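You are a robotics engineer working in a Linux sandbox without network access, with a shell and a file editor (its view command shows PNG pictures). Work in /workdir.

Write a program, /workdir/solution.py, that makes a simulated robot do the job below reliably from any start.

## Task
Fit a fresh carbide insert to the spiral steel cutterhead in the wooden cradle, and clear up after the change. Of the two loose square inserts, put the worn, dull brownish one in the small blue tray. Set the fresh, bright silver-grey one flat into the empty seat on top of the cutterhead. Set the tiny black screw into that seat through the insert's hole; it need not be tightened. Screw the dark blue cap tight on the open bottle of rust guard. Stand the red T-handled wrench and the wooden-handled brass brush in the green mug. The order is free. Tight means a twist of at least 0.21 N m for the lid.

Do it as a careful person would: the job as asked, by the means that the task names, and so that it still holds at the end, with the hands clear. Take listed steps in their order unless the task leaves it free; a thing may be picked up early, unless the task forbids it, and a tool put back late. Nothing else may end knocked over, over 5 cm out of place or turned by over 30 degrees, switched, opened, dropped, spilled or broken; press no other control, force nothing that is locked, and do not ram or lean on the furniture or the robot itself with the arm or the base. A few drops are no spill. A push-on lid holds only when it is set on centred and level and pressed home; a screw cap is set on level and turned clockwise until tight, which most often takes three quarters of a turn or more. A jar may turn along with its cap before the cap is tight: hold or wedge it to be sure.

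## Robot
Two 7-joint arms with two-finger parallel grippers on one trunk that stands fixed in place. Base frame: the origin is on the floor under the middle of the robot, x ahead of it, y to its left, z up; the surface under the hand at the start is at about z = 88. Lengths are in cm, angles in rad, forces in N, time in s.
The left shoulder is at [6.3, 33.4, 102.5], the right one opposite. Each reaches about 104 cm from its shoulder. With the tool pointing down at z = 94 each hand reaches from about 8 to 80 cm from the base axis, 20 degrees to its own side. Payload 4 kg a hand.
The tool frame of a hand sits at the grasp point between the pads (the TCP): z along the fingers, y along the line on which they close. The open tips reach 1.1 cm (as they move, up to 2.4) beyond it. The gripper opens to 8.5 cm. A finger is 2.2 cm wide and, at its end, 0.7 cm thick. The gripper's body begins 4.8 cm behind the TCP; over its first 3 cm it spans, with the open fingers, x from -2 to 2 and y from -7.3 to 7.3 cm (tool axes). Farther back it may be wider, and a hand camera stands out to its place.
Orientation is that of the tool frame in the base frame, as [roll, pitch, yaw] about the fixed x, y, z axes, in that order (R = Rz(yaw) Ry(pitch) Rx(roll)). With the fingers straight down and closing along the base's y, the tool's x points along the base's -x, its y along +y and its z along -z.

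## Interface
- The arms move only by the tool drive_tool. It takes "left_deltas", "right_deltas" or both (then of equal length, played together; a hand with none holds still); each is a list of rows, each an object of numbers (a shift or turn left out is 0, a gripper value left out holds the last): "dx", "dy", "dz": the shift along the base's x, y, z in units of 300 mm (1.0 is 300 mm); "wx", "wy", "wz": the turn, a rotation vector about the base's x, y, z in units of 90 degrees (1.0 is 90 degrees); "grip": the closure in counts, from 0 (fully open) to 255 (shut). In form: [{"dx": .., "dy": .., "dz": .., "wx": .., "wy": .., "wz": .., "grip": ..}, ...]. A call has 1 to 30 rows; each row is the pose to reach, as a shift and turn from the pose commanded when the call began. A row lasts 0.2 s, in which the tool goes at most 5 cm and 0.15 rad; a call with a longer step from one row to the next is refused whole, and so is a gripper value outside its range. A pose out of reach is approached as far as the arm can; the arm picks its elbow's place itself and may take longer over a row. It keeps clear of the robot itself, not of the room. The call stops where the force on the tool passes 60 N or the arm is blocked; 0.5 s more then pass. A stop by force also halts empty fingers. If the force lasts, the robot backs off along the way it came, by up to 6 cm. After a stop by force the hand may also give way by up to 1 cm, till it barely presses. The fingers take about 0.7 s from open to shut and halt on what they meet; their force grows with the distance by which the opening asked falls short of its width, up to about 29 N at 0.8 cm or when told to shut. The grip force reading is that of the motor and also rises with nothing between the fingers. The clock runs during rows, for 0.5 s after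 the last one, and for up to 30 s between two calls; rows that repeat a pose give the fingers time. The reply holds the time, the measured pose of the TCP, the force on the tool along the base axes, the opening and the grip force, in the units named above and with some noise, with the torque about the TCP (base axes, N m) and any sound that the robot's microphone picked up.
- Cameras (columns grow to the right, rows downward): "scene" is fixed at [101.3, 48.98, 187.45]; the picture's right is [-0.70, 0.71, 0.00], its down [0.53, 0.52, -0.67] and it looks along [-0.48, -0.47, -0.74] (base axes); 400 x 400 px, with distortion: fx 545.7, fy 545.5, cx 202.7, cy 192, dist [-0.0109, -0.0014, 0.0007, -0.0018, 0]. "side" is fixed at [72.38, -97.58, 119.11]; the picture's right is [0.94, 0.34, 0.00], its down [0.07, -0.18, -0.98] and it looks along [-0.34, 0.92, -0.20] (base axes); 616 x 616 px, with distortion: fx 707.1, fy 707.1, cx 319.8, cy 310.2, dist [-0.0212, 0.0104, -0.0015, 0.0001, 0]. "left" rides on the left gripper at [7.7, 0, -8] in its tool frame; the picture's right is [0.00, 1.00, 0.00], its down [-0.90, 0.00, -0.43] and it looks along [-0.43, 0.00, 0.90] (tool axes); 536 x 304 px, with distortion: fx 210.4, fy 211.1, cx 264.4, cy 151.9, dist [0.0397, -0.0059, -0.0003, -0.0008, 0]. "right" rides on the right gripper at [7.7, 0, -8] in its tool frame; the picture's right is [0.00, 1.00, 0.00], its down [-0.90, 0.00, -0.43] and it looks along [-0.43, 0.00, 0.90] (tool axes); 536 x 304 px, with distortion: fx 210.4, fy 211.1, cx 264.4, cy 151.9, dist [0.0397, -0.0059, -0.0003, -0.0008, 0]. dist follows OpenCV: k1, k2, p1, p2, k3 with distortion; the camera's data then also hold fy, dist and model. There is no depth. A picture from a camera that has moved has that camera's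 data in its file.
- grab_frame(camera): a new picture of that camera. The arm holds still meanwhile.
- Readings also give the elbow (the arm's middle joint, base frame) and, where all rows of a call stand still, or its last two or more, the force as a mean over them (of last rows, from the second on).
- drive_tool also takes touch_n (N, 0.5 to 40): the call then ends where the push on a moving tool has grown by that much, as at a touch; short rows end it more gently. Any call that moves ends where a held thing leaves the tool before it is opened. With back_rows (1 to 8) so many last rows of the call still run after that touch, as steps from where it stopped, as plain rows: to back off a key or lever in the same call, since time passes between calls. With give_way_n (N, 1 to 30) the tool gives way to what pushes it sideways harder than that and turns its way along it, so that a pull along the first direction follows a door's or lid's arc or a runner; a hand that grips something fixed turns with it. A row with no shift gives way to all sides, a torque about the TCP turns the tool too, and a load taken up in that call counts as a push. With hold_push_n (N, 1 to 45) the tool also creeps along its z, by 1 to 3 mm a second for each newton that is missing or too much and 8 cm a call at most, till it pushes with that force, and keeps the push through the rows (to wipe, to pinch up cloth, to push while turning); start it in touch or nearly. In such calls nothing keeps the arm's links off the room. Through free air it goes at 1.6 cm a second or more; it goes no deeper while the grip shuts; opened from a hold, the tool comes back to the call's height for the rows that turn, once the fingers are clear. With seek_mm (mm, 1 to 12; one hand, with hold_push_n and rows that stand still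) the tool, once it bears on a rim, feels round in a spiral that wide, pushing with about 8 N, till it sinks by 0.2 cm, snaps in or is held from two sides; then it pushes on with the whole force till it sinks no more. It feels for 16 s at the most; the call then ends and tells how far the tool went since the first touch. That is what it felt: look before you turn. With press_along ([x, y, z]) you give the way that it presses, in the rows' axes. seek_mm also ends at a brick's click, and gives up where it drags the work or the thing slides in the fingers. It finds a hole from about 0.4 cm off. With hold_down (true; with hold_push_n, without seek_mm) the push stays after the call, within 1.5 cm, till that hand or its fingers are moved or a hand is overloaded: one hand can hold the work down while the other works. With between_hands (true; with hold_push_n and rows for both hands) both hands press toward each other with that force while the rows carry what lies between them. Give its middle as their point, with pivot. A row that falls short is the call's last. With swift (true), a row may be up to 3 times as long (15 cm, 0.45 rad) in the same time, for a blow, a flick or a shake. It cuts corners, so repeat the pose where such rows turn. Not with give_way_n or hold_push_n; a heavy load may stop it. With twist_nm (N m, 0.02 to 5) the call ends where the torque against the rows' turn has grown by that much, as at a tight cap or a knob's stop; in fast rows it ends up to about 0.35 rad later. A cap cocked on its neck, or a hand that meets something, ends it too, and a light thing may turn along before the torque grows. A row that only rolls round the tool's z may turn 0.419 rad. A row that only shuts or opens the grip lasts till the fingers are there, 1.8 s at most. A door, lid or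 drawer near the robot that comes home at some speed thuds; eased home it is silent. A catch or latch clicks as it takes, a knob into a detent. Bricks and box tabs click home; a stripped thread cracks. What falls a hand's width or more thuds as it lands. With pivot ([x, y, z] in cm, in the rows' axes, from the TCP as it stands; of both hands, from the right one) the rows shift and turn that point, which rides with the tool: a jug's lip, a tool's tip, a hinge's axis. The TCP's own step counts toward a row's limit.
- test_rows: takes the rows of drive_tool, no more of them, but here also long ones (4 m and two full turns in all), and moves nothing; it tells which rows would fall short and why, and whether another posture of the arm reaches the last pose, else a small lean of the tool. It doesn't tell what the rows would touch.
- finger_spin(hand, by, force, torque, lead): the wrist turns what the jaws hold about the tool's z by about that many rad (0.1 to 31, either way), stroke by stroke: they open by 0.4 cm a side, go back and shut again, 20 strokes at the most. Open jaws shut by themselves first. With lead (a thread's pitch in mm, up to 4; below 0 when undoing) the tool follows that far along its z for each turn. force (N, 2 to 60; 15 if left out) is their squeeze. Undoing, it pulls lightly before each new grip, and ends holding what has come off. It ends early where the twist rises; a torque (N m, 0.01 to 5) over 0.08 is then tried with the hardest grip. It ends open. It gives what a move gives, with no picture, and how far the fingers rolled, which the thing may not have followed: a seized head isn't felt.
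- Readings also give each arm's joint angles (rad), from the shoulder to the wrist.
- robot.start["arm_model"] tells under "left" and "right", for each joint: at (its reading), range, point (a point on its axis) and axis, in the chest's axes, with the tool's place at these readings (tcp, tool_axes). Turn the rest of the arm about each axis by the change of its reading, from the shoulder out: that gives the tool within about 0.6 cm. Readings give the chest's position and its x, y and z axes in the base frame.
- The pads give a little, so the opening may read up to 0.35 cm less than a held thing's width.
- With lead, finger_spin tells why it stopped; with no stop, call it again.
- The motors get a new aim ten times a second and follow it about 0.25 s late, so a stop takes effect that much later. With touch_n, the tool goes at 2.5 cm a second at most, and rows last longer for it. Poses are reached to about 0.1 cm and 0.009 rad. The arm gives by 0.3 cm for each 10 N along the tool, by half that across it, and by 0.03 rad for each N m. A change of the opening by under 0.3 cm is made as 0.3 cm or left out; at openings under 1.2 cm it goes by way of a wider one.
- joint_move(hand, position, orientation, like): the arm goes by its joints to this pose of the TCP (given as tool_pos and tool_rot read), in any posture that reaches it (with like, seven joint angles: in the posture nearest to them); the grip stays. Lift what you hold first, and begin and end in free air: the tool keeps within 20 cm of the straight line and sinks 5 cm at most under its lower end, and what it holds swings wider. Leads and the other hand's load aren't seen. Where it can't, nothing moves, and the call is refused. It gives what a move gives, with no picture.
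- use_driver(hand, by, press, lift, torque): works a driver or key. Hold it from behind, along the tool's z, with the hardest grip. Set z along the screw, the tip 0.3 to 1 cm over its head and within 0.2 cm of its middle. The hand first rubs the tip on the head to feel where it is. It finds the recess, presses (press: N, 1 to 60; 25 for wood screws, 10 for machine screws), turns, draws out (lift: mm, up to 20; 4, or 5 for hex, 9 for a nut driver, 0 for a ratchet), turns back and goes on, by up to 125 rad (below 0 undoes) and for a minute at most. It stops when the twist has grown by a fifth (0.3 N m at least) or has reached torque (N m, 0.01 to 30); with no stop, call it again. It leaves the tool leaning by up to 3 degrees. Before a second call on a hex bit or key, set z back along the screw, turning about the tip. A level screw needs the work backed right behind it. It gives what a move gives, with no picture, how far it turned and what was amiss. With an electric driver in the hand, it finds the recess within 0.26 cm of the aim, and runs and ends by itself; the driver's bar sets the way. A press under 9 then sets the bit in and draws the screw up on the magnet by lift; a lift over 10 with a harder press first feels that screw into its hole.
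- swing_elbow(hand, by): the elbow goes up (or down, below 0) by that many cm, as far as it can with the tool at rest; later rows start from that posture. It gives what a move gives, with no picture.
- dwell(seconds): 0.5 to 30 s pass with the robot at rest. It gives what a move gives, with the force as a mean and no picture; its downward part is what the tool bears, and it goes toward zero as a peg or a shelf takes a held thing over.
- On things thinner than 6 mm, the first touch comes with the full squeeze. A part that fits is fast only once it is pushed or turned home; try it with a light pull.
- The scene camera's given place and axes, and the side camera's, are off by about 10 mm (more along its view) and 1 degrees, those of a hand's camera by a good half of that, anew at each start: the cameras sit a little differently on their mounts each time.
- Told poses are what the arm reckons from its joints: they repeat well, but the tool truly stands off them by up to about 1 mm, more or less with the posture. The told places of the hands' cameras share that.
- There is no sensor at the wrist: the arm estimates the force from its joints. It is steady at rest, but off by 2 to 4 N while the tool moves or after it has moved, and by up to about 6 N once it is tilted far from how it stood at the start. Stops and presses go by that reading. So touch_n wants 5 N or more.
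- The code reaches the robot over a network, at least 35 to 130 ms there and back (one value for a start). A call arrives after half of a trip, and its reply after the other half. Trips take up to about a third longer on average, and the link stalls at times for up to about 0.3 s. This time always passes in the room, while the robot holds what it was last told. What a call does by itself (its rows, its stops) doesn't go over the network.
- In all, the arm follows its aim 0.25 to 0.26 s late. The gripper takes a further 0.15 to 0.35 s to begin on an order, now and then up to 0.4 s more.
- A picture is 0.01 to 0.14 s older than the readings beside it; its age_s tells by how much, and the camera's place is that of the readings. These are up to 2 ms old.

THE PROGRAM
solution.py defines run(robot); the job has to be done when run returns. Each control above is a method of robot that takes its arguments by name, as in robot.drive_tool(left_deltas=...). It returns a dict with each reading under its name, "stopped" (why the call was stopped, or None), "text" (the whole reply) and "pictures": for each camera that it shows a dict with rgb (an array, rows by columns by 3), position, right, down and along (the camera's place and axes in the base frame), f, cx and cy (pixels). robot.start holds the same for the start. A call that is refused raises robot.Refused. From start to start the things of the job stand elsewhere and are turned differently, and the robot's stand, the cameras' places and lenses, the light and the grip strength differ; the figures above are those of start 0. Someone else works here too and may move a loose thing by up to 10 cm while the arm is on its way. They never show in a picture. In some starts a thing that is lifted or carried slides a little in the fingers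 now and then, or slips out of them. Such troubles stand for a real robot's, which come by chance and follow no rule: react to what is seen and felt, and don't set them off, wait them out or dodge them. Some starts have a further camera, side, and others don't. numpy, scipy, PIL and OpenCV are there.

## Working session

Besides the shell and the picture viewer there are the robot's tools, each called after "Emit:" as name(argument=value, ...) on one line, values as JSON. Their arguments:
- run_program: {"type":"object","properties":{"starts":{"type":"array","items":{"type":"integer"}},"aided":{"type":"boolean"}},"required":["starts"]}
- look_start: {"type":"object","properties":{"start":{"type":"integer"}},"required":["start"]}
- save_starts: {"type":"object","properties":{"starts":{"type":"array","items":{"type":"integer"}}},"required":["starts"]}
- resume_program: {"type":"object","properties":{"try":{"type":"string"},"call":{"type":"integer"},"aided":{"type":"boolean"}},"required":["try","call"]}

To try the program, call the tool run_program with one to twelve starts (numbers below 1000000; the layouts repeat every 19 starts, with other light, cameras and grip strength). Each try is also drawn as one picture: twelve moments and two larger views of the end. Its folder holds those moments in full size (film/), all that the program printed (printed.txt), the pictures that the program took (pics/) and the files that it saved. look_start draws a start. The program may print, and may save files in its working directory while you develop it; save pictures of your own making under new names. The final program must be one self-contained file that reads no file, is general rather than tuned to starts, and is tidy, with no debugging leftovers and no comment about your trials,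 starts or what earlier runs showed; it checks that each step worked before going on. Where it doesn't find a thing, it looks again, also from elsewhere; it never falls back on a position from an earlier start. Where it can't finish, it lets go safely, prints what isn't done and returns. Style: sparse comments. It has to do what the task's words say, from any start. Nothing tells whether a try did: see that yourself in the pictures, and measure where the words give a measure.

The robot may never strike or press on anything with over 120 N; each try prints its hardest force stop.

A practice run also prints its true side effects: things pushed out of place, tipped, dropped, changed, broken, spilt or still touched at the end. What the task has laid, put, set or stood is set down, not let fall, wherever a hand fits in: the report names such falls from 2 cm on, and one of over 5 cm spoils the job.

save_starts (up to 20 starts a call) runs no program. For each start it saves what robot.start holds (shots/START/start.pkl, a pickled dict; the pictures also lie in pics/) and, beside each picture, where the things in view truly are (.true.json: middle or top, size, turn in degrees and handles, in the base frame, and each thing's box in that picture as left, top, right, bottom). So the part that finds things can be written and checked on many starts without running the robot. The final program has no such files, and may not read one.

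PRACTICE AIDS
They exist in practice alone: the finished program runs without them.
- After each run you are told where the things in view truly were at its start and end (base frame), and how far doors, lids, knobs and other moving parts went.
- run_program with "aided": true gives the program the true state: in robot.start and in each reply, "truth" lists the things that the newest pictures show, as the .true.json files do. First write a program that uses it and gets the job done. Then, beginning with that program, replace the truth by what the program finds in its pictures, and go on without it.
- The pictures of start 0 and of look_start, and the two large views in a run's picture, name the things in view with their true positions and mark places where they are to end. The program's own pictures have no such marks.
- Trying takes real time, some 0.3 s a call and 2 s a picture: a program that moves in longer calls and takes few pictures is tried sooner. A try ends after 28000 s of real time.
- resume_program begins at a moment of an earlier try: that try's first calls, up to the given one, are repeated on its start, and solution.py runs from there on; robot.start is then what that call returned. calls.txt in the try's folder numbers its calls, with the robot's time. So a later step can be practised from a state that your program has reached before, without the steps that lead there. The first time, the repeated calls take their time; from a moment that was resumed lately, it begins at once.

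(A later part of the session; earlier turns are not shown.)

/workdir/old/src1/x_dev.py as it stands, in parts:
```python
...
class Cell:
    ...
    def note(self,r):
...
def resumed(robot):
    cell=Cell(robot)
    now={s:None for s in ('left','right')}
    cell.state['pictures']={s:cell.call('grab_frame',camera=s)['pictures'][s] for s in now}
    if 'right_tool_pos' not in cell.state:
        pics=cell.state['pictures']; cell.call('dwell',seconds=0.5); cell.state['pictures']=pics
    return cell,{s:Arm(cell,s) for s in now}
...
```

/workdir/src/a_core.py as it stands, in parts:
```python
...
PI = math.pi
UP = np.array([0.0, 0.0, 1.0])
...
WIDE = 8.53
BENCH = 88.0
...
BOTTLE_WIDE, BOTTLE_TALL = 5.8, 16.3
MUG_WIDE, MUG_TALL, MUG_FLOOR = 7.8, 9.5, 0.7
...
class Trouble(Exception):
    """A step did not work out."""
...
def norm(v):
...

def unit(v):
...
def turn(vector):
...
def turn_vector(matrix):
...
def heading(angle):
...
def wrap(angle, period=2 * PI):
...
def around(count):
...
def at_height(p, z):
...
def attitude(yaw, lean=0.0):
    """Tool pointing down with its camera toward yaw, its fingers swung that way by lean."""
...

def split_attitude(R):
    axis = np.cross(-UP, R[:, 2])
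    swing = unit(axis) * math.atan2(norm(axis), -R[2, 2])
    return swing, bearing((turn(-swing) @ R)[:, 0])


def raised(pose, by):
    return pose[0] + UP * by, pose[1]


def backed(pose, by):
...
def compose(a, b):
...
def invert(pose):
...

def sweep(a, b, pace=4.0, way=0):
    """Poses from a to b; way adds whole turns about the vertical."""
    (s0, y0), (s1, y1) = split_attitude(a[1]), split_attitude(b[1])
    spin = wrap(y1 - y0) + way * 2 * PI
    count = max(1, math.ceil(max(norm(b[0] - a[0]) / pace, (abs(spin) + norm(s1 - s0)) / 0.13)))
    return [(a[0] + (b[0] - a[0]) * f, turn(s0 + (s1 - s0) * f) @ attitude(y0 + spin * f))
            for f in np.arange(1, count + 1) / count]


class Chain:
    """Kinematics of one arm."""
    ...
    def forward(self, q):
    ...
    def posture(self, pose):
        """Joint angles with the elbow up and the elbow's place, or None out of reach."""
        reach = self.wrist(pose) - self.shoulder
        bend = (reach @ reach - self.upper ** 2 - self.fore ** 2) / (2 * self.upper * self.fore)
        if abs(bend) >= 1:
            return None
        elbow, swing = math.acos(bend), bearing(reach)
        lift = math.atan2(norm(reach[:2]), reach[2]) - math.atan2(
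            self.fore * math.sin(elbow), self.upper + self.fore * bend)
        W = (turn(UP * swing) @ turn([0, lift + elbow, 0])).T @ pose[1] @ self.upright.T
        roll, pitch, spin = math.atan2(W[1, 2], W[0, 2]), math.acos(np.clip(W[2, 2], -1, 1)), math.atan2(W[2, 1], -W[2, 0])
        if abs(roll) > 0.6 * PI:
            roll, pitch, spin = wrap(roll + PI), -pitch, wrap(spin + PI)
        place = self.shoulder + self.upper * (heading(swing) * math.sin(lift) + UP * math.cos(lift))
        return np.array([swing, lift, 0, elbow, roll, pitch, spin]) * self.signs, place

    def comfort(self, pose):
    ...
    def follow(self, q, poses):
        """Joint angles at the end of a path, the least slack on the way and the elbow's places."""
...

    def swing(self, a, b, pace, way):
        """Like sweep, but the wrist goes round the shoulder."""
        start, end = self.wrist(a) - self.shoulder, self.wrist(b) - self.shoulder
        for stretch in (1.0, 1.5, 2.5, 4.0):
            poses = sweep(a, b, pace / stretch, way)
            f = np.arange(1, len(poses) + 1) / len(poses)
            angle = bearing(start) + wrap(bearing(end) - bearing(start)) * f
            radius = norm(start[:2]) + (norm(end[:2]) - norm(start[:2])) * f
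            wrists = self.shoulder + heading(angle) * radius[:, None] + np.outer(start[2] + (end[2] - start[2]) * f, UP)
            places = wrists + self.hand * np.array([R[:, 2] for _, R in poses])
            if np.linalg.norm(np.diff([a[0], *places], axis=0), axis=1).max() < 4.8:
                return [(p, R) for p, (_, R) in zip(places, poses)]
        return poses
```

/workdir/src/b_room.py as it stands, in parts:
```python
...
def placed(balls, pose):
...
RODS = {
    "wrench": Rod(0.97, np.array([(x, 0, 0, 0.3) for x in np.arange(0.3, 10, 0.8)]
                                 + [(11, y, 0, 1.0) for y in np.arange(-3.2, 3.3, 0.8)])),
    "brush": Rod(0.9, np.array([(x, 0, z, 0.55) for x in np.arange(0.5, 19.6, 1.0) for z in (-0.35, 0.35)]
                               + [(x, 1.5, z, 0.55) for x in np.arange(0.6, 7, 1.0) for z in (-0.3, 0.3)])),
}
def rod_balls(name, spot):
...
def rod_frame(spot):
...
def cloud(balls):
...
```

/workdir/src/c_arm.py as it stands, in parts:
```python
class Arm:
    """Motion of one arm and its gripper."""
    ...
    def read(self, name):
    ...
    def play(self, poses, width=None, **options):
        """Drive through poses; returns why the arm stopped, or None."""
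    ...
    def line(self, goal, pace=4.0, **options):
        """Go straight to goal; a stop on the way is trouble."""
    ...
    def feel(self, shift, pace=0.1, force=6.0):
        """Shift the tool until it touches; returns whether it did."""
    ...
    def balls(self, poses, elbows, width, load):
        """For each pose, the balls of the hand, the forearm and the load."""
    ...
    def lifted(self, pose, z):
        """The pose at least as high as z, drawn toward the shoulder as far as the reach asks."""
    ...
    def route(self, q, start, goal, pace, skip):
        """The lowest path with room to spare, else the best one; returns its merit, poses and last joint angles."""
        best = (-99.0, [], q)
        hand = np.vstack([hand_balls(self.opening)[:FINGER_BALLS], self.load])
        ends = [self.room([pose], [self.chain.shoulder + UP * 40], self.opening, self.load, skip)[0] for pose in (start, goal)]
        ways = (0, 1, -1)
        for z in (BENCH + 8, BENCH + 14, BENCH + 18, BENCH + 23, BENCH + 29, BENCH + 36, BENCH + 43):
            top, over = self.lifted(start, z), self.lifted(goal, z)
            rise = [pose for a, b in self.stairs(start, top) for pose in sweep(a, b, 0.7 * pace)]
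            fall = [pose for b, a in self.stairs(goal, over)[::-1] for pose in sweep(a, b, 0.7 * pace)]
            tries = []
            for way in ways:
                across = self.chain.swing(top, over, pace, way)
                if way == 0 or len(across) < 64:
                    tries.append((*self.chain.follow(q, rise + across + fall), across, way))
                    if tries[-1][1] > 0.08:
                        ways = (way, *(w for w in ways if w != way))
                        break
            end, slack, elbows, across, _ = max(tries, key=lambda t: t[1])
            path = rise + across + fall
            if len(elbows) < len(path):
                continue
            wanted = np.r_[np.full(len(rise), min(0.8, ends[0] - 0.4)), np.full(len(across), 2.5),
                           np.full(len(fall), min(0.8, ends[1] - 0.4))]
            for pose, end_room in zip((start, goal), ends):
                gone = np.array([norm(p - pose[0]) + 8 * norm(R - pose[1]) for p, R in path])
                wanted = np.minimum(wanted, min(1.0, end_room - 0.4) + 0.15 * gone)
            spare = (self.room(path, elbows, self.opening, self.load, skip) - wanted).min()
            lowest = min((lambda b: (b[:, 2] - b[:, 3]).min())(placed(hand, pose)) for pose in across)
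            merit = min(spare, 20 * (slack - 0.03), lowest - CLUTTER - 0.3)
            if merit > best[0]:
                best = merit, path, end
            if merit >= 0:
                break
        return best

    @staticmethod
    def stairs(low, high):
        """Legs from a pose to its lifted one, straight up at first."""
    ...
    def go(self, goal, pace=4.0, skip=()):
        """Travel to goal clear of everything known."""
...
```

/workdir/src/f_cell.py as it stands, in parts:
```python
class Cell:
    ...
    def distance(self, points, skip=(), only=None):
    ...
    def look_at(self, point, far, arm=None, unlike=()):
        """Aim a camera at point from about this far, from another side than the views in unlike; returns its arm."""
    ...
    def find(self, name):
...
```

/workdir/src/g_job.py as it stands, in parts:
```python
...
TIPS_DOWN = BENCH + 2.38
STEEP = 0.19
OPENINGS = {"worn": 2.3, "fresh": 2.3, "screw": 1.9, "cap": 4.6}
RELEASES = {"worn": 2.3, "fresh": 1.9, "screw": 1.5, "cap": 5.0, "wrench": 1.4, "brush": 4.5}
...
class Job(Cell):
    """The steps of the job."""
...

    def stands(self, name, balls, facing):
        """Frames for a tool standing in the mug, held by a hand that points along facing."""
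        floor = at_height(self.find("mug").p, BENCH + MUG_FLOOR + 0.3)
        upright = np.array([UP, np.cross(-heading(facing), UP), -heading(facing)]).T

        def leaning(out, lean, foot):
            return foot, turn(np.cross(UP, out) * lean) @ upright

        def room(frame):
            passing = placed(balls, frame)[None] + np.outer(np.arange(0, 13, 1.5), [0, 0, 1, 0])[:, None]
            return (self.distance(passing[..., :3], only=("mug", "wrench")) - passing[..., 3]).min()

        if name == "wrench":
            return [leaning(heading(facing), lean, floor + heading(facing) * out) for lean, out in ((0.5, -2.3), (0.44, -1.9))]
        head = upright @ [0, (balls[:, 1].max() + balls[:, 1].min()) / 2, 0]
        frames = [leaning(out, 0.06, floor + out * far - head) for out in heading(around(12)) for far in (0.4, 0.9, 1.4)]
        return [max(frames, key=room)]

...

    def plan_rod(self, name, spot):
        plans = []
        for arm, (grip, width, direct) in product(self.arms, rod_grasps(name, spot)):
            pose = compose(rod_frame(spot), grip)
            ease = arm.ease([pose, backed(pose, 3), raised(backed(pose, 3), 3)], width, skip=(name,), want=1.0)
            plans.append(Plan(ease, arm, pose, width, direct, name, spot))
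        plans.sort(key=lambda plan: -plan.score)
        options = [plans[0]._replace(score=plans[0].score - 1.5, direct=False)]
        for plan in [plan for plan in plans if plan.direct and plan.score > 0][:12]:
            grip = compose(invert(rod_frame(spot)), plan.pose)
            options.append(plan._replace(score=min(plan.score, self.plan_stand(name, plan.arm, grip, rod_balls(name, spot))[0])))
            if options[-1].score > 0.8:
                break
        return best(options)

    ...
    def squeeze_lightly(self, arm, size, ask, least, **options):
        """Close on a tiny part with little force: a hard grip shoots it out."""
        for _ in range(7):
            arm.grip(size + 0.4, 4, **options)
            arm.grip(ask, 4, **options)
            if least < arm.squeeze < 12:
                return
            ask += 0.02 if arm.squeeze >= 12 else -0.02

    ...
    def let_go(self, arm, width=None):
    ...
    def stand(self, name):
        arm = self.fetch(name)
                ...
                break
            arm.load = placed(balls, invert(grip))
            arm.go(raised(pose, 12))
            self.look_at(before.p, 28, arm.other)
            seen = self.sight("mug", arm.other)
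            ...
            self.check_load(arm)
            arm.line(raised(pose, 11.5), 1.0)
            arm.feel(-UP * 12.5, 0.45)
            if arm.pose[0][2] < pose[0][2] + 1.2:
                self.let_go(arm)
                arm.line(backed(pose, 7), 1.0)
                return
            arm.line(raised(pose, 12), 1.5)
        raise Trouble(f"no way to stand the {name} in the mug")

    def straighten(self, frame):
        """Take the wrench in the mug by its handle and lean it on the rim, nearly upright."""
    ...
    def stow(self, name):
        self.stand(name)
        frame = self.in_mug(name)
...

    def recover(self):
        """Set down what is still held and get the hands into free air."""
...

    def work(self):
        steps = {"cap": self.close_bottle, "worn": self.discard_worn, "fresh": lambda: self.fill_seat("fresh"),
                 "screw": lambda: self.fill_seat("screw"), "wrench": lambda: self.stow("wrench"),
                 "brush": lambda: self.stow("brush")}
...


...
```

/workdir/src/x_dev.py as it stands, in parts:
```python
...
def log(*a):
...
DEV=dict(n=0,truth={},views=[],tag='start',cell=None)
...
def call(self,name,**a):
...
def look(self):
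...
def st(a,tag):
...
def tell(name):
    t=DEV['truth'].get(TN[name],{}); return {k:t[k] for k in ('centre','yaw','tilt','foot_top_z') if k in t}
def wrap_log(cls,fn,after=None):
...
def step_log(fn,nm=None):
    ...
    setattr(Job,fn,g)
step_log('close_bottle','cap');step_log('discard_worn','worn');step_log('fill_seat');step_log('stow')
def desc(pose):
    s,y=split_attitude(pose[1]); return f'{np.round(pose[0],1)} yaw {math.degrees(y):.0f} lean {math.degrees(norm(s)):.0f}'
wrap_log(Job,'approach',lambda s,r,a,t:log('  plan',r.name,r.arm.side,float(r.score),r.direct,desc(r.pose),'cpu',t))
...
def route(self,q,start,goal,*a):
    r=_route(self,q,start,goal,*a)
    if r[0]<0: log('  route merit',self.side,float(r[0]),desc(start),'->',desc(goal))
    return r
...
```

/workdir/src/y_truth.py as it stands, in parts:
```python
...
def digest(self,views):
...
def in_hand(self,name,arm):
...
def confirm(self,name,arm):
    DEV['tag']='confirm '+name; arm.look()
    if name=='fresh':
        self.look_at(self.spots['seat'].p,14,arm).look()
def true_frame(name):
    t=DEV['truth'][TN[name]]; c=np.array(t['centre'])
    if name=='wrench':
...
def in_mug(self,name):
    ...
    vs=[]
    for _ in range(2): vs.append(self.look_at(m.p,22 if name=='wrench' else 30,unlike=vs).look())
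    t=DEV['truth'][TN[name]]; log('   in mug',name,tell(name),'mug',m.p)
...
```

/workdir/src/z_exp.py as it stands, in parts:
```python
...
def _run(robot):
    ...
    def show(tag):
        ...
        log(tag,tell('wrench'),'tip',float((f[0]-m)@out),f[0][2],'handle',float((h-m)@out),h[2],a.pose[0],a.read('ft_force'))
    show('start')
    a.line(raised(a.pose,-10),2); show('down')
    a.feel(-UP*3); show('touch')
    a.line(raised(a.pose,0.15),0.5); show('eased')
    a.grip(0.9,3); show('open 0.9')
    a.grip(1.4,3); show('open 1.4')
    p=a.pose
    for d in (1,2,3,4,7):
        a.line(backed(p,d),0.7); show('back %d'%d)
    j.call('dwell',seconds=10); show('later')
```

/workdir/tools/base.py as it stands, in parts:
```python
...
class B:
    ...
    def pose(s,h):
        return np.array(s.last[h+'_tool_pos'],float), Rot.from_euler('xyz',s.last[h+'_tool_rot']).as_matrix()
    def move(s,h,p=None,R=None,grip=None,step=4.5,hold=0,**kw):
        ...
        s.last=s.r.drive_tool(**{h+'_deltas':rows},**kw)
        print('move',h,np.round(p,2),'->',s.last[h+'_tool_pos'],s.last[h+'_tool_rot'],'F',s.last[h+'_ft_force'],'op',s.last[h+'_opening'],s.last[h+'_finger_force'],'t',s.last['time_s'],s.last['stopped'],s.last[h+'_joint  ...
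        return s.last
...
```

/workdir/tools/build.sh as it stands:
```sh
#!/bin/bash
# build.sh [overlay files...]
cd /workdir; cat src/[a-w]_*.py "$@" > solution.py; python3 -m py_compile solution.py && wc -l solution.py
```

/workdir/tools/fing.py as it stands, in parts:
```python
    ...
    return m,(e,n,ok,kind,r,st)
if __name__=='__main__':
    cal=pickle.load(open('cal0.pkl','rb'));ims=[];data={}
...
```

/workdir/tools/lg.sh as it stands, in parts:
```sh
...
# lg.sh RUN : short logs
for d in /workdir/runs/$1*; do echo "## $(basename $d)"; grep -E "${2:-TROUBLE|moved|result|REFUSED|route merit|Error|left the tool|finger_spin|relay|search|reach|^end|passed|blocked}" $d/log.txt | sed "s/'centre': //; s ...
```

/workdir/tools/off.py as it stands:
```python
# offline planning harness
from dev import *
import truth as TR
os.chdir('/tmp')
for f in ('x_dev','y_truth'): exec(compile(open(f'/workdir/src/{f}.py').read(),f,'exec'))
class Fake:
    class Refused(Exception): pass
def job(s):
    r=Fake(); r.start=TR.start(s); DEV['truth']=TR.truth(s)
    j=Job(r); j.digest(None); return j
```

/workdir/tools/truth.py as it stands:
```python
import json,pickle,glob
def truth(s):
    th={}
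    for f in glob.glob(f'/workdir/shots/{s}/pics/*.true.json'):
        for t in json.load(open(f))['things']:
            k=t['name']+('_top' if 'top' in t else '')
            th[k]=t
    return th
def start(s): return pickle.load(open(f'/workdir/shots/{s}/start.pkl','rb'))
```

View /workdir/view/a.png

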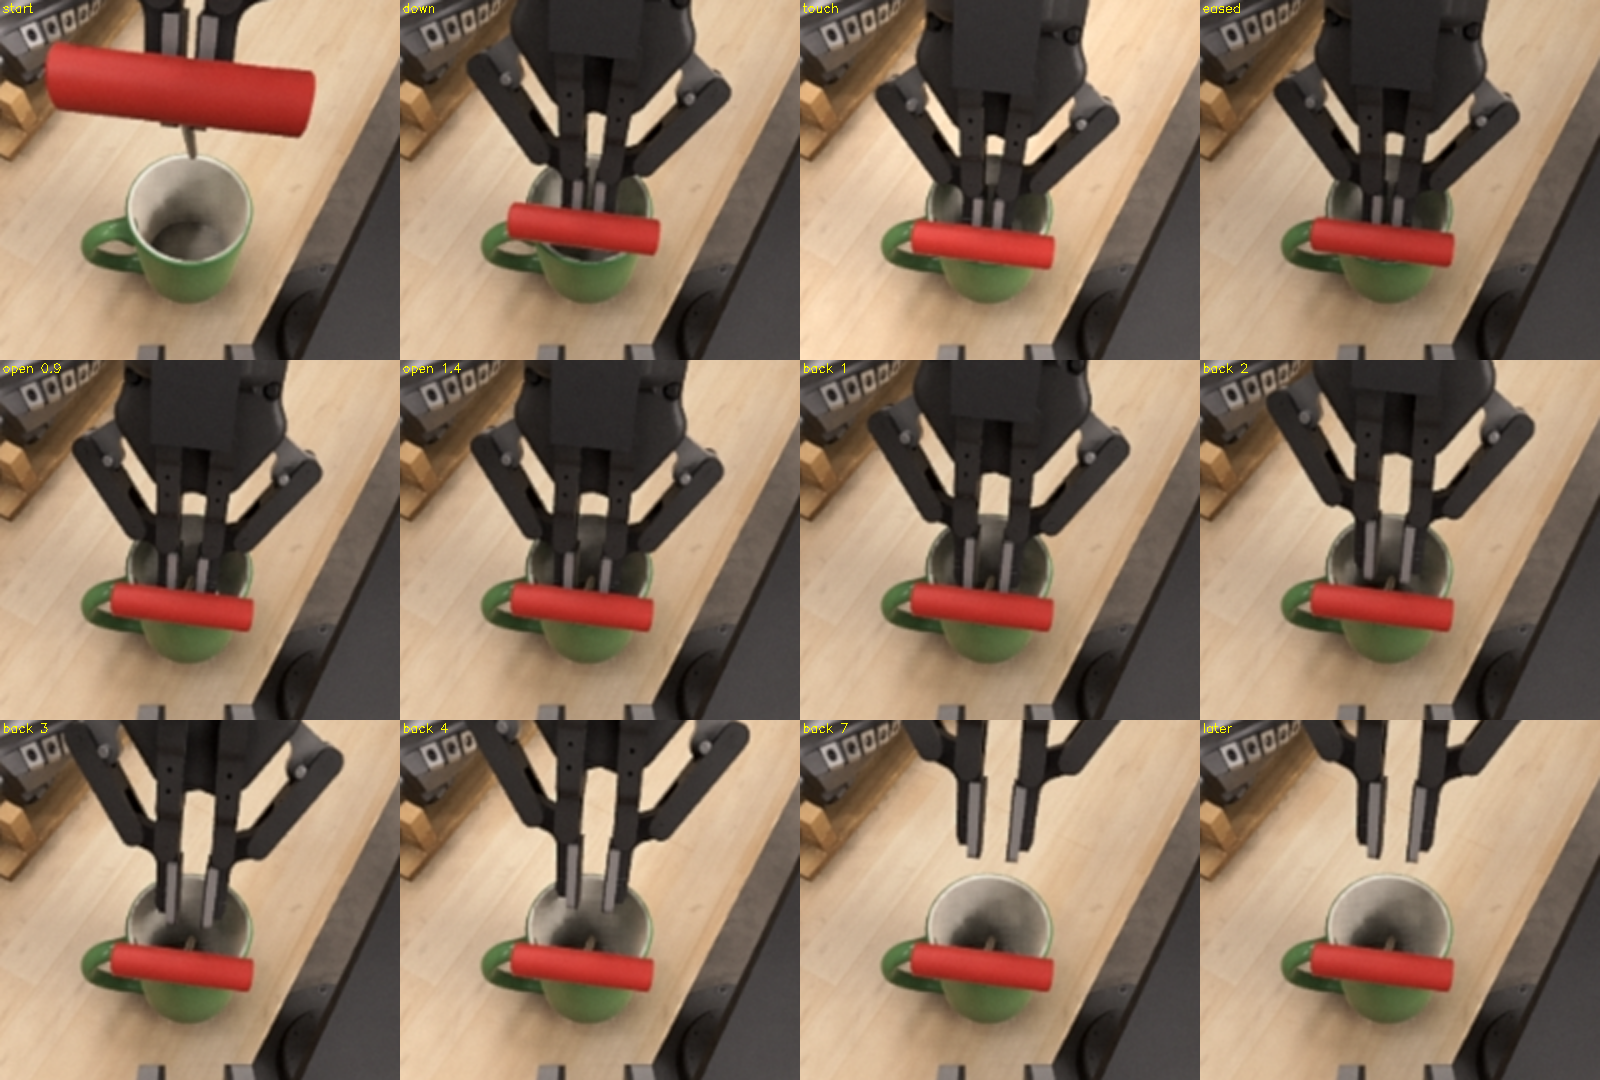

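```bash
cd /workdir; python3 - <<'E'
s=open('src/z_exp.py').read()
a=s.index("    show('start')")
s=s[:a]+'''    show('start')
    out=unit(at_height(true_frame('wrench')[1][:,0],0)); side=np.cross(UP,out)
    def fr(lean,rad,z=88.85):
        d=UP*math.cos(lean)+out*math.sin(lean); return at_height(m+out*rad,z),np.array([d,side,np.cross(d,side)]).T
    g0=compose(invert(true_frame('wrench')),a.pose)
    for lean,rad,force in ((27,-1.8,6),(27,-1.8,14),(24,-1.2,6),(24,-1.2,14),(21,-0.6,16),(26,-2.3,10),(25,-2.8,10)):
        log('--- variant',lean,rad,force)
        grip=compose(invert(true_frame('wrench')),a.pose)
        goal=compose(fr(math.radians(lean),rad),grip)
        a.line(raised(goal,1.2),2); show('above')
        a.feel(-UP*2.5,force=force); show('touch')
        a.grip(0.9,3); j.call('dwell',seconds=4); show('open')
        a.grip(1.4,3)
        p=compose(true_frame('wrench'),g0)
        a.line(p,0.5); a.grip(0); a.line(raised(p,1.2),0.5); show('regripped')
'''
open('src/z_exp.py','w').write(s)
E
tools/build.sh src/x_dev.py src/y_truth.py src/z_exp.py
```

```text
1258 solution.py
```

Emit:
resume_program(try="022_start12", call=178, aided=true)

```text
start 12: the program ran to its end; ended at 452 s after 91 calls; force stops 0; side effects: star wrench is still touched; picture: runs/024_start12/film.png
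truly, at the start (base frame, cm): worn carbide insert middle [26.7, -10.4, 88.1], turned 45.0 degrees; insert tray middle [43.4, -29.2, 88.8], turned -123.0 degrees; carbide insert middle [50.5, -8.4, 88.1], turned 64.0 degrees; top insert seat top [52.9, 12.0, 95.2], turned -108.0 degrees; insert screw middle [42.9, -14.9, 88.4], turned 164.0 degrees; rust guard bottle middle [41.9, -41.7, 96.1], turned 177.0 degrees; star wrench middle [78.1, -21.3, 88.9], turned -91.0 degrees; mug top [30.1, 26.3, 88.7], turned 41.0 degrees; brass brush middle [61.1, 11.9, 88.9], turned -87.0 degrees; helical cutterhead middle [52.9, 13.0, 92.3], turned -90.0 degrees; cutterhead cradle middle [52.9, 12.0, 90.3], turned -90.0 degrees; lid middle [30.0, -20.0, 88.8], turned -90.0 degrees; polishing block middle [53.4, -21.0, 89.6], turned -5.0 degrees; walnut panel middle [55.9, -34.0, 88.9], turned -90.0 degrees; mug middle [31.5, 27.5, 92.7], turned 41.0 degrees; bench dog middle [69.2, 0.9, 89.1], turned 5.0 degrees
truly, at the end (base frame, cm): worn carbide insert middle [41.7, -22.3, 88.5], turned -122.0 degrees; insert tray middle [41.7, -22.4, 88.8], turned -122.0 degrees; carbide insert middle [53.0, 12.0, 95.4], turned 72.0 degrees; top insert seat top [52.9, 12.0, 95.2], turned -108.0 degrees; insert screw middle [52.9, 12.0, 95.6], turned 160.0 degrees; rust guard bottle middle [41.9, -41.7, 96.1], turned 178.0 degrees; star wrench middle [30.3, 25.8, 95.4], turned -157.0 degrees; mug top [30.1, 26.3, 88.7], turned 41.0 degrees; brass brush middle [61.1, 11.9, 88.9], turned -87.0 degrees; mug middle [31.4, 27.5, 92.7], turned 41.0 degrees; helical cutterhead middle [52.9, 13.0, 92.3], turned -90.0 degrees; cutterhead cradle middle [52.9, 12.0, 90.3], turned -90.0 degrees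; waterstone middle [52.4, 41.0, 89.8], turned -90.0 degrees; bench chisel middle [60.9, 40.4, 89.1], turned 180.0 degrees; bench dog middle [68.4, 16.9, 89.1], turned -10.0 degrees; bench chisel middle [65.5, 40.4, 89.1], turned 178.0 degrees
```

```bash
cd /workdir; grep -v "feel\|  #" runs/024_start12/log.txt | sed "s/'centre': //; s/'foot_top_z'/z/; s/'//g" | cut -c1-200
```

```text
start {[29.9, 26.8, 105.9], yaw: -158.0, tilt: 62, z: [100.1, 111.7]} tip -2.26 100.6 handle 2.91 110.31 [ 29.98  26.52 109.28] [ 0.4  1.5 -1.2]
--- variant 27 -1.8 6
above {[29.8, 27.1, 95.4], yaw: -158.0, tilt: 62, z: [89.6, 101.2]} tip -1.94 90.1 handle 3.22 99.81 [29.9  26.76 98.79] [-1.7  1.1 -0.8]
touch {[29.7, 27.1, 94.4], yaw: -158.0, tilt: 61, z: [88.6, 100.1]} tip -2.0 89.15 handle 3.34 98.77 [29.8  26.84 97.72] [-0.9  2.7  2.6]
open {[30.0, 26.6, 94.8], yaw: -158.0, tilt: 47, z: [89.6, 99.9]} tip -3.76 90.41 handle 3.75 98.46 [29.85 26.77 97.69] [-1.3  1.   1.3]
regripped {[30.0, 26.7, 95.9], yaw: -158.0, tilt: 48, z: [90.8, 101.1]} tip -3.59 91.44 handle 3.77 99.62 [29.75 27.24 99.32] [ 0.   3.3 -2.6]
--- variant 27 -1.8 14
above {[29.7, 27.1, 95.4], yaw: -158.0, tilt: 62, z: [89.6, 101.2]} tip -1.9 90.1 handle 3.26 99.81 [29.81 26.81 98.86] [ 0.3  2.6 -0.3]
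touch {[29.7, 27.1, 94.3], yaw: -158.0, tilt: 58, z: [88.6, 99.9]} tip -2.27 89.21 handle 3.56 98.54 [29.73 26.9  97.58] [0.  0.6 0.9]
open {[29.8, 27.0, 94.3], yaw: -158.0, tilt: 58, z: [88.6, 99.9]} tip -2.4 89.21 handle 3.43 98.54 [29.81 26.75 97.5 ] [-0.5  0.5  0.2]
regripped {[29.8, 26.9, 95.3], yaw: -158.0, tilt: 58, z: [89.6, 101.0]} tip -2.49 90.21 handle 3.34 99.54 [29.78 26.91 98.79] [-0.9  1.9 -1.4]
--- variant 24 -1.2 6
above {[29.6, 27.5, 95.6], yaw: -158.0, tilt: 66, z: [89.7, 101.6]} tip -1.12 90.12 handle 3.35 100.17 [29.8  26.99 99.08] [-1.3  2.4 -2. ]
touch {[29.6, 27.5, 94.5], yaw: -158.0, tilt: 66, z: [88.6, 100.4]} tip -1.12 89.02 handle 3.35 99.07 [29.75 26.99 98.  ] [-1.1  1.6  0.6]
open {[29.9, 26.7, 94.9], yaw: -158.0, tilt: 46, z: [89.8, 99.9]} tip -3.7 90.58 handle 3.94 98.5 [29.75 27.   98.  ] [-1.1  1.6  0.1]
regripped {[29.9, 26.7, 96.0], yaw: -159.0, tilt: 46, z: [90.9, 101.1]} tip -3.7 91.68 handle 3.94 99.6 [29.65 27.29 99.43] [-1.2  2.  -1.9]
--- variant 24 -1.2 14
above {[29.6, 27.4, 95.5], yaw: -158.0, tilt: 65, z: [89.6, 101.5]} tip -1.31 90.06 handle 3.34 100.03 [29.81 26.88 98.94] [ 1.1  2.8 -1.9]
touch {[29.5, 27.6, 94.4], yaw: -157.0, tilt: 62, z: [88.6, 100.2]} tip -1.37 89.1 handle 3.8 98.81 [29.64 27.19 97.69] [1.1 0.5 0.6]
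open {[29.9, 26.7, 94.9], yaw: -156.0, tilt: 46, z: [89.8, 99.9]} tip -3.7 90.58 handle 3.94 98.5 [29.65 27.18 97.68] [1.1 0.5 0. ]
regripped {[29.9, 26.7, 96.1], yaw: -157.0, tilt: 46, z: [91.0, 101.2]} tip -3.7 91.78 handle 3.94 99.7 [29.62 27.32 99.45] [-1.2 -0.7 -1.3]
--- variant 21 -0.6 16
above {[29.6, 27.7, 95.7], yaw: -158.0, tilt: 69, z: [89.6, 101.7]} tip -0.64 90.1 handle 3.3 100.37 [29.78 27.01 99.05] [ 0.3  1.4 -1.2]
touch {[29.5, 27.7, 94.5], yaw: -158.0, tilt: 66, z: [88.6, 100.5]} tip -0.9 89.02 handle 3.58 99.07 [29.78 27.14 97.81] [ 0.7  1.5 -0.7]
open {[30.0, 26.8, 94.9], yaw: -156.0, tilt: 45, z: [89.8, 99.9]} tip -3.73 90.66 handle 4.05 98.44 [29.78 27.03 97.83] [1.9 1.4 1.3]
regripped {[29.9, 26.9, 96.1], yaw: -156.0, tilt: 46, z: [91.0, 101.1]} tip -3.52 91.78 handle 4.12 99.7 [29.66 27.49 99.42] [0.8 2.5 1. ]
--- variant 26 -2.3 10
above {[30.0, 26.5, 95.4], yaw: -158.0, tilt: 64, z: [89.5, 101.3]} tip -2.39 90.01 handle 2.44 99.89 [30.21 26.09 98.8 ] [-0.7  1.2  0.2]
touch {[29.9, 26.8, 94.3], yaw: -157.0, tilt: 60, z: [88.6, 100.1]} tip -2.44 89.1 handle 3.06 98.63 [30.02 26.5  97.62] [1.3 0.9 0.8]
open {[30.1, 26.3, 94.6], yaw: -157.0, tilt: 51, z: [89.2, 99.9]} tip -3.76 89.94 handle 3.17 98.49 [30.02 26.5  97.62] [1.3 1.2 0.4]
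regripped {[30.0, 26.3, 95.8], yaw: -158.0, tilt: 51, z: [90.4, 101.1]} tip -3.72 91.14 handle 3.2 99.69 [29.9  26.64 99.15] [-0.4  1.9 -1.1]
--- variant 25 -2.8 10
above {[30.2, 26.1, 95.5], yaw: -157.0, tilt: 65, z: [89.6, 101.4]} tip -2.74 90.06 handle 1.91 100.03 [30.41 25.6  98.88] [-0.4  0.2 -1.4]
touch {[30.2, 26.1, 94.4], yaw: -157.0, tilt: 62, z: [88.6, 100.2]} tip -3.02 89.1 handle 2.14 98.81 [30.38 25.67 97.69] [-1.4  1.  -0.9]
open {[30.3, 25.9, 94.3], yaw: -156.0, tilt: 58, z: [88.6, 99.9]} tip -3.61 89.21 handle 2.22 98.54 [30.39 25.6  97.7 ] [-1.1  2.8  1.2]
regripped {[30.3, 25.8, 95.4], yaw: -157.0, tilt: 58, z: [89.8, 101.1]} tip -3.7 90.31 handle 2.13 99.64 [30.26 25.79 98.86] [ 1.8  2.  -0.4]
end # 88 t 452.1 cpu 1.12 views 31
```

```bash
cd /workdir; cat tools/t6.py tools/t7.py | head -70; cd tools; python3 -c "
from off import *
j=job(0)
for a in j.arms:
    c=a.chain; print(c.low,c.high,c.shoulder,c.upper,c.fore,c.hand)
    for pose in [(np.array([50,10.,92]),attitude(1)),(np.array([25,37.,115]),attitude(-1.7,1.6)),(np.array([60,-20.,100]),attitude(2,.6))]:
        f=c.posture(pose)
        if f: p,R,_,_=c.forward(f[0]); print(f[0],p-pose[0],turn_vector(R@pose[1].T))
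"
```

```text
from off import *
for s in (0,4,8,18):
    j=job(s); name='brush'; spot=j.spots[name]
    m=j.spots['mug'].p; out=heading(1.0); d=UP*math.cos(.5)+out*math.sin(.5); f=at_height(m-out*1.8,88.7)
    j.shapes['wrench']=[bar(f,f+11*d,0.3),bar(f+11*d-np.cross(UP,out)*3.2,f+11*d+np.cross(UP,out)*3.2,1)]
    L=[]
    for arm,(grip,width,direct) in product(j.arms,rod_grasps(name,spot)):
        pose=compose(rod_frame(spot),grip)
        e=arm.ease([pose, backed(pose, 3), raised(backed(pose, 3), 3)], width, skip=(name,), want=1.0)
        L.append((e,arm.side,np.round(grip[0],1),desc(pose),arm,grip))
    L.sort(key=lambda l:-l[0])
    for l in L[:5]: print(s,'%.2f'%l[0],l[1:4],'%.2f'%j.plan_stand(name,l[4],l[5],rod_balls(name,spot))[0])
from off import *
for s in (0,1,2):
    st_=TR.start(s); v=View(st_['pictures']['scene'])
    print(st_['pictures'].keys(), v.position)
v=View(TR.start(0)['pictures']['scene'])
for z in (72,74,76): print(z,v.hit([327,168],z),v.hit([216,137],z))
print(v.project([[0,0,74],[0,0,130],[-8,0,74],[-8,0,130]]))
[-3.054 -2.199 -3.054  0.035 -3.054 -2.042 -3.054] [3.054 2.199 3.054 2.531 3.054 2.042 3.054] [  5.993 -33.011 102.48 ] 42.07526994809341 31.435312648566452 30.95001579161959
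[ 0.774  0.832 -0.     0.992 -0.     1.318  0.226] [-0.085  0.082  0.01 ] [ 0.  0. -0.]
[-0.047  0.81  -0.     0.951 -0.528  1.669  2.072] [0.012 0.118 0.019] [-0. -0. -0.]
[-3.054 -2.199 -3.054  0.035 -3.054 -2.042 -3.054] [3.054 2.199 3.054 2.531 3.054 2.042 3.054] [  6.007  32.989 102.48 ] 42.075806676840685 31.43059793360345 30.950165398119168
[ 0.482  0.555  0.     1.524  0.     1.063 -1.481] [-0.071 -0.123 -0.001] [ 0.     0.    -0.001]
[-0.986  0.544  0.     1.915 -0.576  2.201  2.791] [ 0.123 -0.06   0.017] [-0. -0. -0.]
```

```bash
cd /workdir; python3 - <<'E'
p='src/a_core.py'; s=open(p).read()
a=s.index('    def swing(self, a, b, pace, way):')
s=s[:a]+'''    def glide(self, a, b, pace):
        """Poses from a to b with all joints turning evenly, or None out of reach."""
        ends = self.posture(a), self.posture(b)
        if ends[0] is None or ends[1] is None:
            return None
        (q0, _), (q1, _) = ends
        drift = a[0] - self.forward(q0)[0], b[0] - self.forward(q1)[0]
        count = max(1, math.ceil(max(norm(b[0] - a[0]) / pace, np.abs(q1 - q0).max() / 0.13)))
        while True:
            poses = [(p + drift[0] * (1 - f) + drift[1] * f, R)
                     for f in np.arange(1, count + 1) / count for p, R, *_ in [self.forward(q0 + (q1 - q0) * f)]]
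            excess = max(max(norm(p - p0) / (1.15 * pace), norm(R - R0) / 0.2) for (p0, R0), (p, R) in zip([a] + poses, poses))
            if excess <= 1:
                return poses
            count = math.ceil(count * min(excess, 2.0))
'''
s=s.replace('''def sweep(a, b, pace=4.0, way=0):
    """Poses from a to b; way adds whole turns about the vertical."""
    (s0, y0), (s1, y1) = split_attitude(a[1]), split_attitude(b[1])
    spin = wrap(y1 - y0) + way * 2 * PI
    count = max(1, math.ceil(max(norm(b[0] - a[0]) / pace, (abs(spin) + norm(s1 - s0)) / 0.13)))
    return [(a[0] + (b[0] - a[0]) * f, turn(s0 + (s1 - s0) * f) @ attitude(y0 + spin * f))
            for f in np.arange(1, count + 1) / count]
''','''def sweep(a, b, pace=4.0):
    """Poses on the straight way from a to b."""
    swing = turn_vector(b[1] @ a[1].T)
    count = max(1, math.ceil(max(norm(b[0] - a[0]) / pace, norm(swing) / 0.13)))
    return [(a[0] + (b[0] - a[0]) * f, turn(swing * f) @ a[1]) for f in np.arange(1, count + 1) / count]
''')
a=s.index('def split_attitude'); b=s.index('def raised(')
split=s[a:b]; s=s[:a]+s[b:]
open(p,'w').write(s)
p='src/x_dev.py'; s=open(p).read()
s=s.replace('def desc(pose):',split.strip()+'\ndef desc(pose):')
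open(p,'w').write(s)

p='src/c_arm.py'; s=open(p).read()
a=s.index("        ways = (0, 1, -1)"); b=s.index("            wanted = np.r_[np.full(len(rise)")
s=s[:a]+'''        for z in (BENCH + 8, BENCH + 14, BENCH + 18, BENCH + 23, BENCH + 29, BENCH + 36, BENCH + 43):
            top, over = self.lifted(start, z), self.lifted(goal, z)
            rise = [pose for a, b in self.stairs(start, top) for pose in sweep(a, b, 0.7 * pace)]
            fall = [pose for b, a in self.stairs(goal, over)[::-1] for pose in sweep(a, b, 0.7 * pace)]
            across = self.chain.glide(top, over, pace) or sweep(top, over, pace)
            path = rise + across + fall
            end, slack, elbows = self.chain.follow(q, path)
            if len(elbows) < len(path):
                continue
'''+s[b:]
s=s.replace("        best = (-99.0, [], q)\n","        choice = (-99.0, [], q)\n").replace('''            if merit > best[0]:
                best = merit, path, end
            if merit >= 0:
                break
        return best
''','''            if merit > choice[0]:
                choice = merit, path, end
            if merit >= 0:
                break
        return choice
''')
open(p,'w').write(s)

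p='src/g_job.py'; s=open(p).read()
a=s.index('    def stands(self'); b=s.index('    def plan_rod(')
s=s[:a]+'''    def stand_frame(self, name, balls, facing):
        """Where to stand a tool for a hand that points along facing: (room on the way down, frame)."""
        floor, ahead = at_height(self.find("mug").p, BENCH + MUG_FLOOR + 0.2), heading(facing)
        upright = np.array([UP, np.cross(-ahead, UP), -ahead]).T
        if name == "wrench":
            return 1.0, (floor - ahead * 3.0 + upright[:, 1] * 0.8, turn(np.cross(UP, ahead) * 0.54) @ upright)
        section = balls[balls[:, 0] < 1.0]
        middle = upright @ [0, (balls[:, 1].max() + balls[:, 1].min()) / 2, 0]
        feet = (floor - middle + heading(around(18)) * np.arange(0.3, 2.2, 0.3)[:, None, None]).reshape(-1, 1, 1, 3)
        passing = feet + np.outer(np.arange(0, 12, 0.6), UP)[:, None] + section[:, :3] @ upright.T
        rooms = (self.distance(passing, only=("mug", "wrench")) - section[:, 3]).min((1, 2))
        return rooms.max(), (feet[rooms.argmax(), 0, 0], upright)

    def plan_stand(self, name, arm, grip, balls):
        """The best tool pose for standing up a tool that is held at grip (the TCP in its frame)."""
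        options = []
        for facing in around(24):
            pose = compose((self.find("mug").p - UP * 8.6, np.array([UP, np.cross(UP, heading(facing)), -heading(facing)]).T), grip)
            if name == "brush" and min(arm.chain.comfort(pose), arm.chain.comfort(raised(pose, 12))) < 0:
                continue
            room, frame = self.stand_frame(name, balls, facing)
            pose = compose(frame, grip)
            poses = [raised(pose, by) for by in (0, 4, 8, 12)] + [backed(pose, by) for by in (1.5, 3, 7)]
            ease = arm.ease(poses, RELEASES[name], skip=(name,), want=0.25 if name == "wrench" else 1.5)
            options.append((ease - 1.5 * max(0.0, 0.8 - room), pose))
        return best(options or [(-9.0, None)])

'''+s[b:]
a=s.index('    def straighten(self'); b=s.index('    def recover(')
s=s[:a]+s[b:]
s=s.replace('STEEP = 0.19\n','')
s=s.replace('''            arm.go(raised(pose, 12))
            self.look_at(before.p, 28, arm.other)''','''            inward = unit(at_height(compose(pose, invert(grip))[1][:, 0], 0)) * (0.9 if name == "wrench" else 0.0)
            arm.go((pose[0] + inward + UP * 12, pose[1]))
            self.look_at(before.p, 28, arm.other)''')
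s=s.replace('''            arm.line(raised(pose, 11.5), 1.0)
            arm.feel(-UP * 12.5, 0.45)
            if arm.pose[0][2] < pose[0][2] + 1.2:
                self.let_go(arm)
                arm.line(backed(pose, 7), 1.0)
                return
            arm.line(raised(pose, 12), 1.5)
''','''            arm.line((pose[0] + inward + UP * 11.5, pose[1]), 1.0)
            if not arm.feel(-UP * 9.5, 0.45):
                arm.line(raised(pose, 1.2), 0.5)
                arm.feel(-UP * 2.4, force=12.0 if name == "wrench" else 6.0)
                self.let_go(arm)
                arm.line(backed(pose, 7), 1.0)
                return self.confirm(name, arm)
            arm.line((pose[0] + inward + UP * 12, pose[1]), 1.5)
''')
s=s.replace('self.stow(','self.stand(')
s=s.replace('''        for _ in range(7):
            arm.grip(size + 0.4, 4, **options)
            arm.grip(ask, 4, **options)
            if least < arm.squeeze < 12:
                return
''','''        floor = arm.pose[0][2]
        for _ in range(7):
            arm.grip(size + 0.4, 4, **options)
            arm.grip(ask, 4, **options)
            if least < arm.squeeze < 12 or arm.pose[0][2] > floor + 0.17:
                return
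''')
open(p,'w').write(s)
p='src/x_dev.py'; s=open(p).read()
s=s.replace("step_log('stow')","step_log('stand')")
open(p,'w').write(s)
p='src/y_truth.py'; s=open(p).read()
s=s.replace('''    DEV['tag']='confirm '+name; arm.look()
''','''    DEV['tag']='confirm '+name; arm.look()
    if name in RODS:
        arm.other.look()
        if in_mug(self,name) is None: raise Trouble('not in mug')
''')
s=s.replace("    for _ in range(2): vs.append(self.look_at(m.p,22 if name=='wrench' else 30,unlike=vs).look())","    vs.append(self.look_at(m.p,22 if name=='wrench' else 30,unlike=vs).look())")
open(p,'w').write(s)
E
cat > tools/sim.py <<'E'
# kinematic stand-in for the robot: tests planning only
from dev import *
import truth as TR
os.chdir('/tmp')
for f in ('x_dev','y_truth'): exec(compile(open(f'/workdir/src/{f}.py').read(),f,'exec'))
SIZE=dict(worn=1.48,fresh=1.48,screw=.93,cap=2.93,wrench=.53,brush=1.2)
class Sim:
    class Refused(Exception): pass
    def __init__(s,start):
        s.start=start; s.st=dict(start); s.ch={k:Chain(start,k) for k in ('left','right')}; s.t=0; s.bad=[]
    def rep(s,stopped=None,text=''):
        s.st['time_s']=round(s.t,1); return dict(s.st,stopped=stopped,text=text)
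    def put(s,k,pose,q):
        s.st[k+'_tool_pos']=pose[0].tolist(); s.st[k+'_tool_rot']=Rotation.from_matrix(pose[1]).as_euler('xyz').tolist(); s.st[k+'_joint angles']=q.tolist(); s.st[k+'_elbow']=s.ch[k].forward(q)[2][3].tolist()
    def drive_tool(s,**a):
        k='left' if 'left_deltas' in a else 'right'; rows=a[k+'_deltas']
        p0,R0=np.array(s.st[k+'_tool_pos']),Rotation.from_euler('xyz',s.st[k+'_tool_rot']).as_matrix(); q=np.array(s.st[k+'_joint angles']); last=(p0,R0)
        s.t+=0.6+0.2*len(rows)
        for r in rows:
            pose=p0+30*np.array([r['dx'],r['dy'],r['dz']]),turn(np.array([r['wx'],r['wy'],r['wz']])*PI/2)@R0
            if norm(pose[0]-last[0])>5 or norm(turn_vector(pose[1]@last[1].T))>0.15: raise s.Refused('step')
            q2,least,_=s.ch[k].follow(q,[pose])
            if least<0 and q2[3]>0.2 or least<-0.14: s.bad.append('reach'); return s.rep(None,'out of reach')
            q=q2; last=pose; s.put(k,pose,q)
        if 'grip' in rows[-1]:
            w=WIDE*(1-rows[-1]['grip']/255); s.st[k+'_opening']=w if w>0.1 else s.size; s.st[k+'_finger_force']=5
        return s.rep()
    def joint_move(s,hand,position,like,orientation):
        s.t+=4; s.put(hand,(np.array(position),Rotation.from_euler('xyz',orientation).as_matrix()),np.array(like)); return s.rep()
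    def finger_spin(s,**a): s.t+=20; return s.rep(None,'fingers rolled: 5\nstopped: the twist at the wrist rose')
def simulate(seed,layout,move=0.0):
    rng=np.random.default_rng(seed)
    r=Sim(TR.start(layout)); DEV['truth']=TR.truth(layout); j=Job(r); j.digest(None)
    world=dict(j.spots); clutter=j.shapes['clutter']
    for n in ('worn','fresh','screw','cap','tray','mug','bottle','wrench','brush'):
        if rng.random()<move:
            for _ in range(50):
                sp=world[n]._replace(p=world[n].p+heading(rng.uniform(0,7))*rng.uniform(4,10))
                b=placed(rod_balls(n,sp),rod_frame(sp)) if n in RODS else np.array([[*sp.p[:2],88.5,dict(tray=5.2,mug=6,bottle=3,cap=1.5).get(n,1)]])
                if (j.distance(b[:,:3],(n,))-b[:,3]).min()>1.5 and sp.p[0]>world['seat'].p[0]-27: world[n]=j.note(n,sp); break
    Cell.digest=lambda self,v:None
    Arm.look=lambda self:type('V',(),dict(position=compose(self.pose,self.mount)[0]))
    def sight(self,n,arm): r.size=BOTTLE_WIDE if n=='bottle' else SIZE.get(n,1); return self.note(n,self.spots.get(n) or world[n])
    Cell.sight=sight
    Cell.search=lambda self,n:self.note(n,world[n])
    Cell.in_hand=lambda self,n,arm,*a:compose(invert(arm.held.pose),rod_frame(arm.held.spot)) if n in RODS else (np.zeros(3),np.eye(3))
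    last={}
    def confirm(self,n,arm):
        m=self.spots.get('mug')
        if n in RODS:
            self.shapes[n]=[cloud(placed(rod_balls(n,last['held'].spot),last['frame']))]
            self.look_at(m.p,22 if n=='wrench' else 30)
    Cell.confirm=confirm
    def feel(self,shift,pace=0.1,force=6.0):
        p,R=self.pose; far=norm(shift)>5
        stop=self.play(sweep((p,R),(p+shift*(1 if far else 0.5),R),1))
        if self.held and self.held.name in RODS: last.update(held=self.held,frame=compose(self.pose,Cell.in_hand(j,self.held.name,self)))
        if stop: raise Trouble(stop)
        return not far
    Arm.feel=feel
    t=time.process_time()
    import io,contextlib
    o=io.StringIO()
    with contextlib.redirect_stdout(o): left=j.work()
    Cell.digest=digest
    return left,r.t,time.process_time()-t,o.getvalue().strip().split('\n'),r.bad
if __name__=='__main__':
    move=float(sys.argv[1])
    for seed in eval(sys.argv[2]):
        LOG=open(f'/tmp/sim{seed}.txt','w')
        left,t,cpu,out,bad=simulate(seed,seed%19,move)
        L=open(f'/tmp/sim{seed}.txt').read().split('\n')
        print(seed,left,'t %.0f cpu %.0f'%(t,cpu),'resets',sum('reset' in l for l in L),'merits',[l.split()[3] for l in L if 'route merit' in l],'plans',[l.split()[3] for l in L if l.startswith('  plan')],[o for o in out if o],bad,flush=True)
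E
cd tools; python3 sim.py 0 'range(19)'
```

```text
0 ['brush'] t 349 cpu 6 resets 6 merits ['-1.54', '-1.98', '-1.54', '-1.98', '-1.54', '-1.98'] plans ['0.98', '1.55', '1.53', '1.53', '1.04', '0.64', '0.64', '0.64'] ['the right arm finds no way there', 'the right arm finds no way there', 'the right arm finds no way there'] []
1 [] t 302 cpu 3 resets 3 merits [] plans ['1.11', '1.55', '1.56', '1.28', '0.83', '0.25'] [] []
2 [] t 301 cpu 5 resets 3 merits [] plans ['1.06', '0.6', '1.56', '1.51', '-0.45', '1.03', '0.24'] [] []
3 [] t 300 cpu 3 resets 3 merits [] plans ['0.98', '1.39', '1.49', '1.55', '1.03', '0.19'] [] []
4 [] t 322 cpu 5 resets 3 merits [] plans ['1.03', '1.56', '1.24', '1.25', '-0.45', '1.02', '0.05'] [] []
5 [] t 296 cpu 5 resets 2 merits [] plans ['0.91', '1.55', '1.55', '1.19', '-0.45', '0.7', '-0.15'] [] []
6 [] t 286 cpu 3 resets 3 merits [] plans ['1.11', '0.38', '1.4', '1.56', '1.04', '0.25'] [] []
7 [] t 306 cpu 6 resets 2 merits [] plans ['1.26', '1.55', '1.54', '1.15', '-0.45', '0.7', '0.24'] [] []
8 [] t 282 cpu 3 resets 2 merits [] plans ['1.28', '0.68', '1.54', '1.06', '1.03', '0.42'] [] []
9 [] t 356 cpu 6 resets 4 merits [] plans ['0.98', '0.17', '1.55', '1.07', '1.55', '-0.45', '1.03', '0.22'] [] []Traceback (most recent call last):
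  File "/workdir/src/g_job.py", line 354, in work
    step()
    ~~~~^^
  File "/workdir/src/g_job.py", line 345, in <lambda>
    "screw": lambda: self.fill_seat("screw"), "wrench": lambda: self.stand("wrench"),
                                                                ~~~~~~~~~~^^^^^^^^^^
  File "x_dev", line 61, in g
    t=time.process_time()
          ^^^^^^^^^^
  File "/workdir/src/g_job.py", line 317, in stand
    self.look_at(before.p, 28, arm.other)
    ~~~~~~~~~~~~^^^^^^^^^^^^^^^^^^^^^^^^^
  File "/workdir/src/f_cell.py", line 64, in look_at
    arm.go(pose)
    ~~~~~~^^^^^^
  File "/workdir/src/c_arm.py", line 211, in go
    raise Trouble(f"the {self.side} arm finds no way there")
dev.Trouble: the left arm finds no way there

During handling of the above exception, another exception occurred:

Traceback (most recent call last):
  File "/workdir/tools/sim.py", line 71, in <module>
    left,t,cpu,out,bad=simulate(seed,seed%19,move)
                       ~~~~~~~~^^^^^^^^^^^^^^^^^^^
  File "/workdir/tools/sim.py", line 64, in simulate
    with contextlib.redirect_stdout(o): left=j.work()
                                             ~~~~~~^^
  File "/workdir/src/g_job.py", line 358, in work
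    self.recover()
    ~~~~~~~~~~~~^^
  File "/workdir/src/g_job.py", line 337, in recover
    arm.line(raised(arm.pose, 3), 1.0)
    ~~~~~~~~^^^^^^^^^^^^^^^^^^^^^^^^^^
  File "/workdir/src/c_arm.py", line 64, in line
    raise Trouble(f"{self.side} arm: {stop}")
dev.Trouble: right arm: out of reach
```

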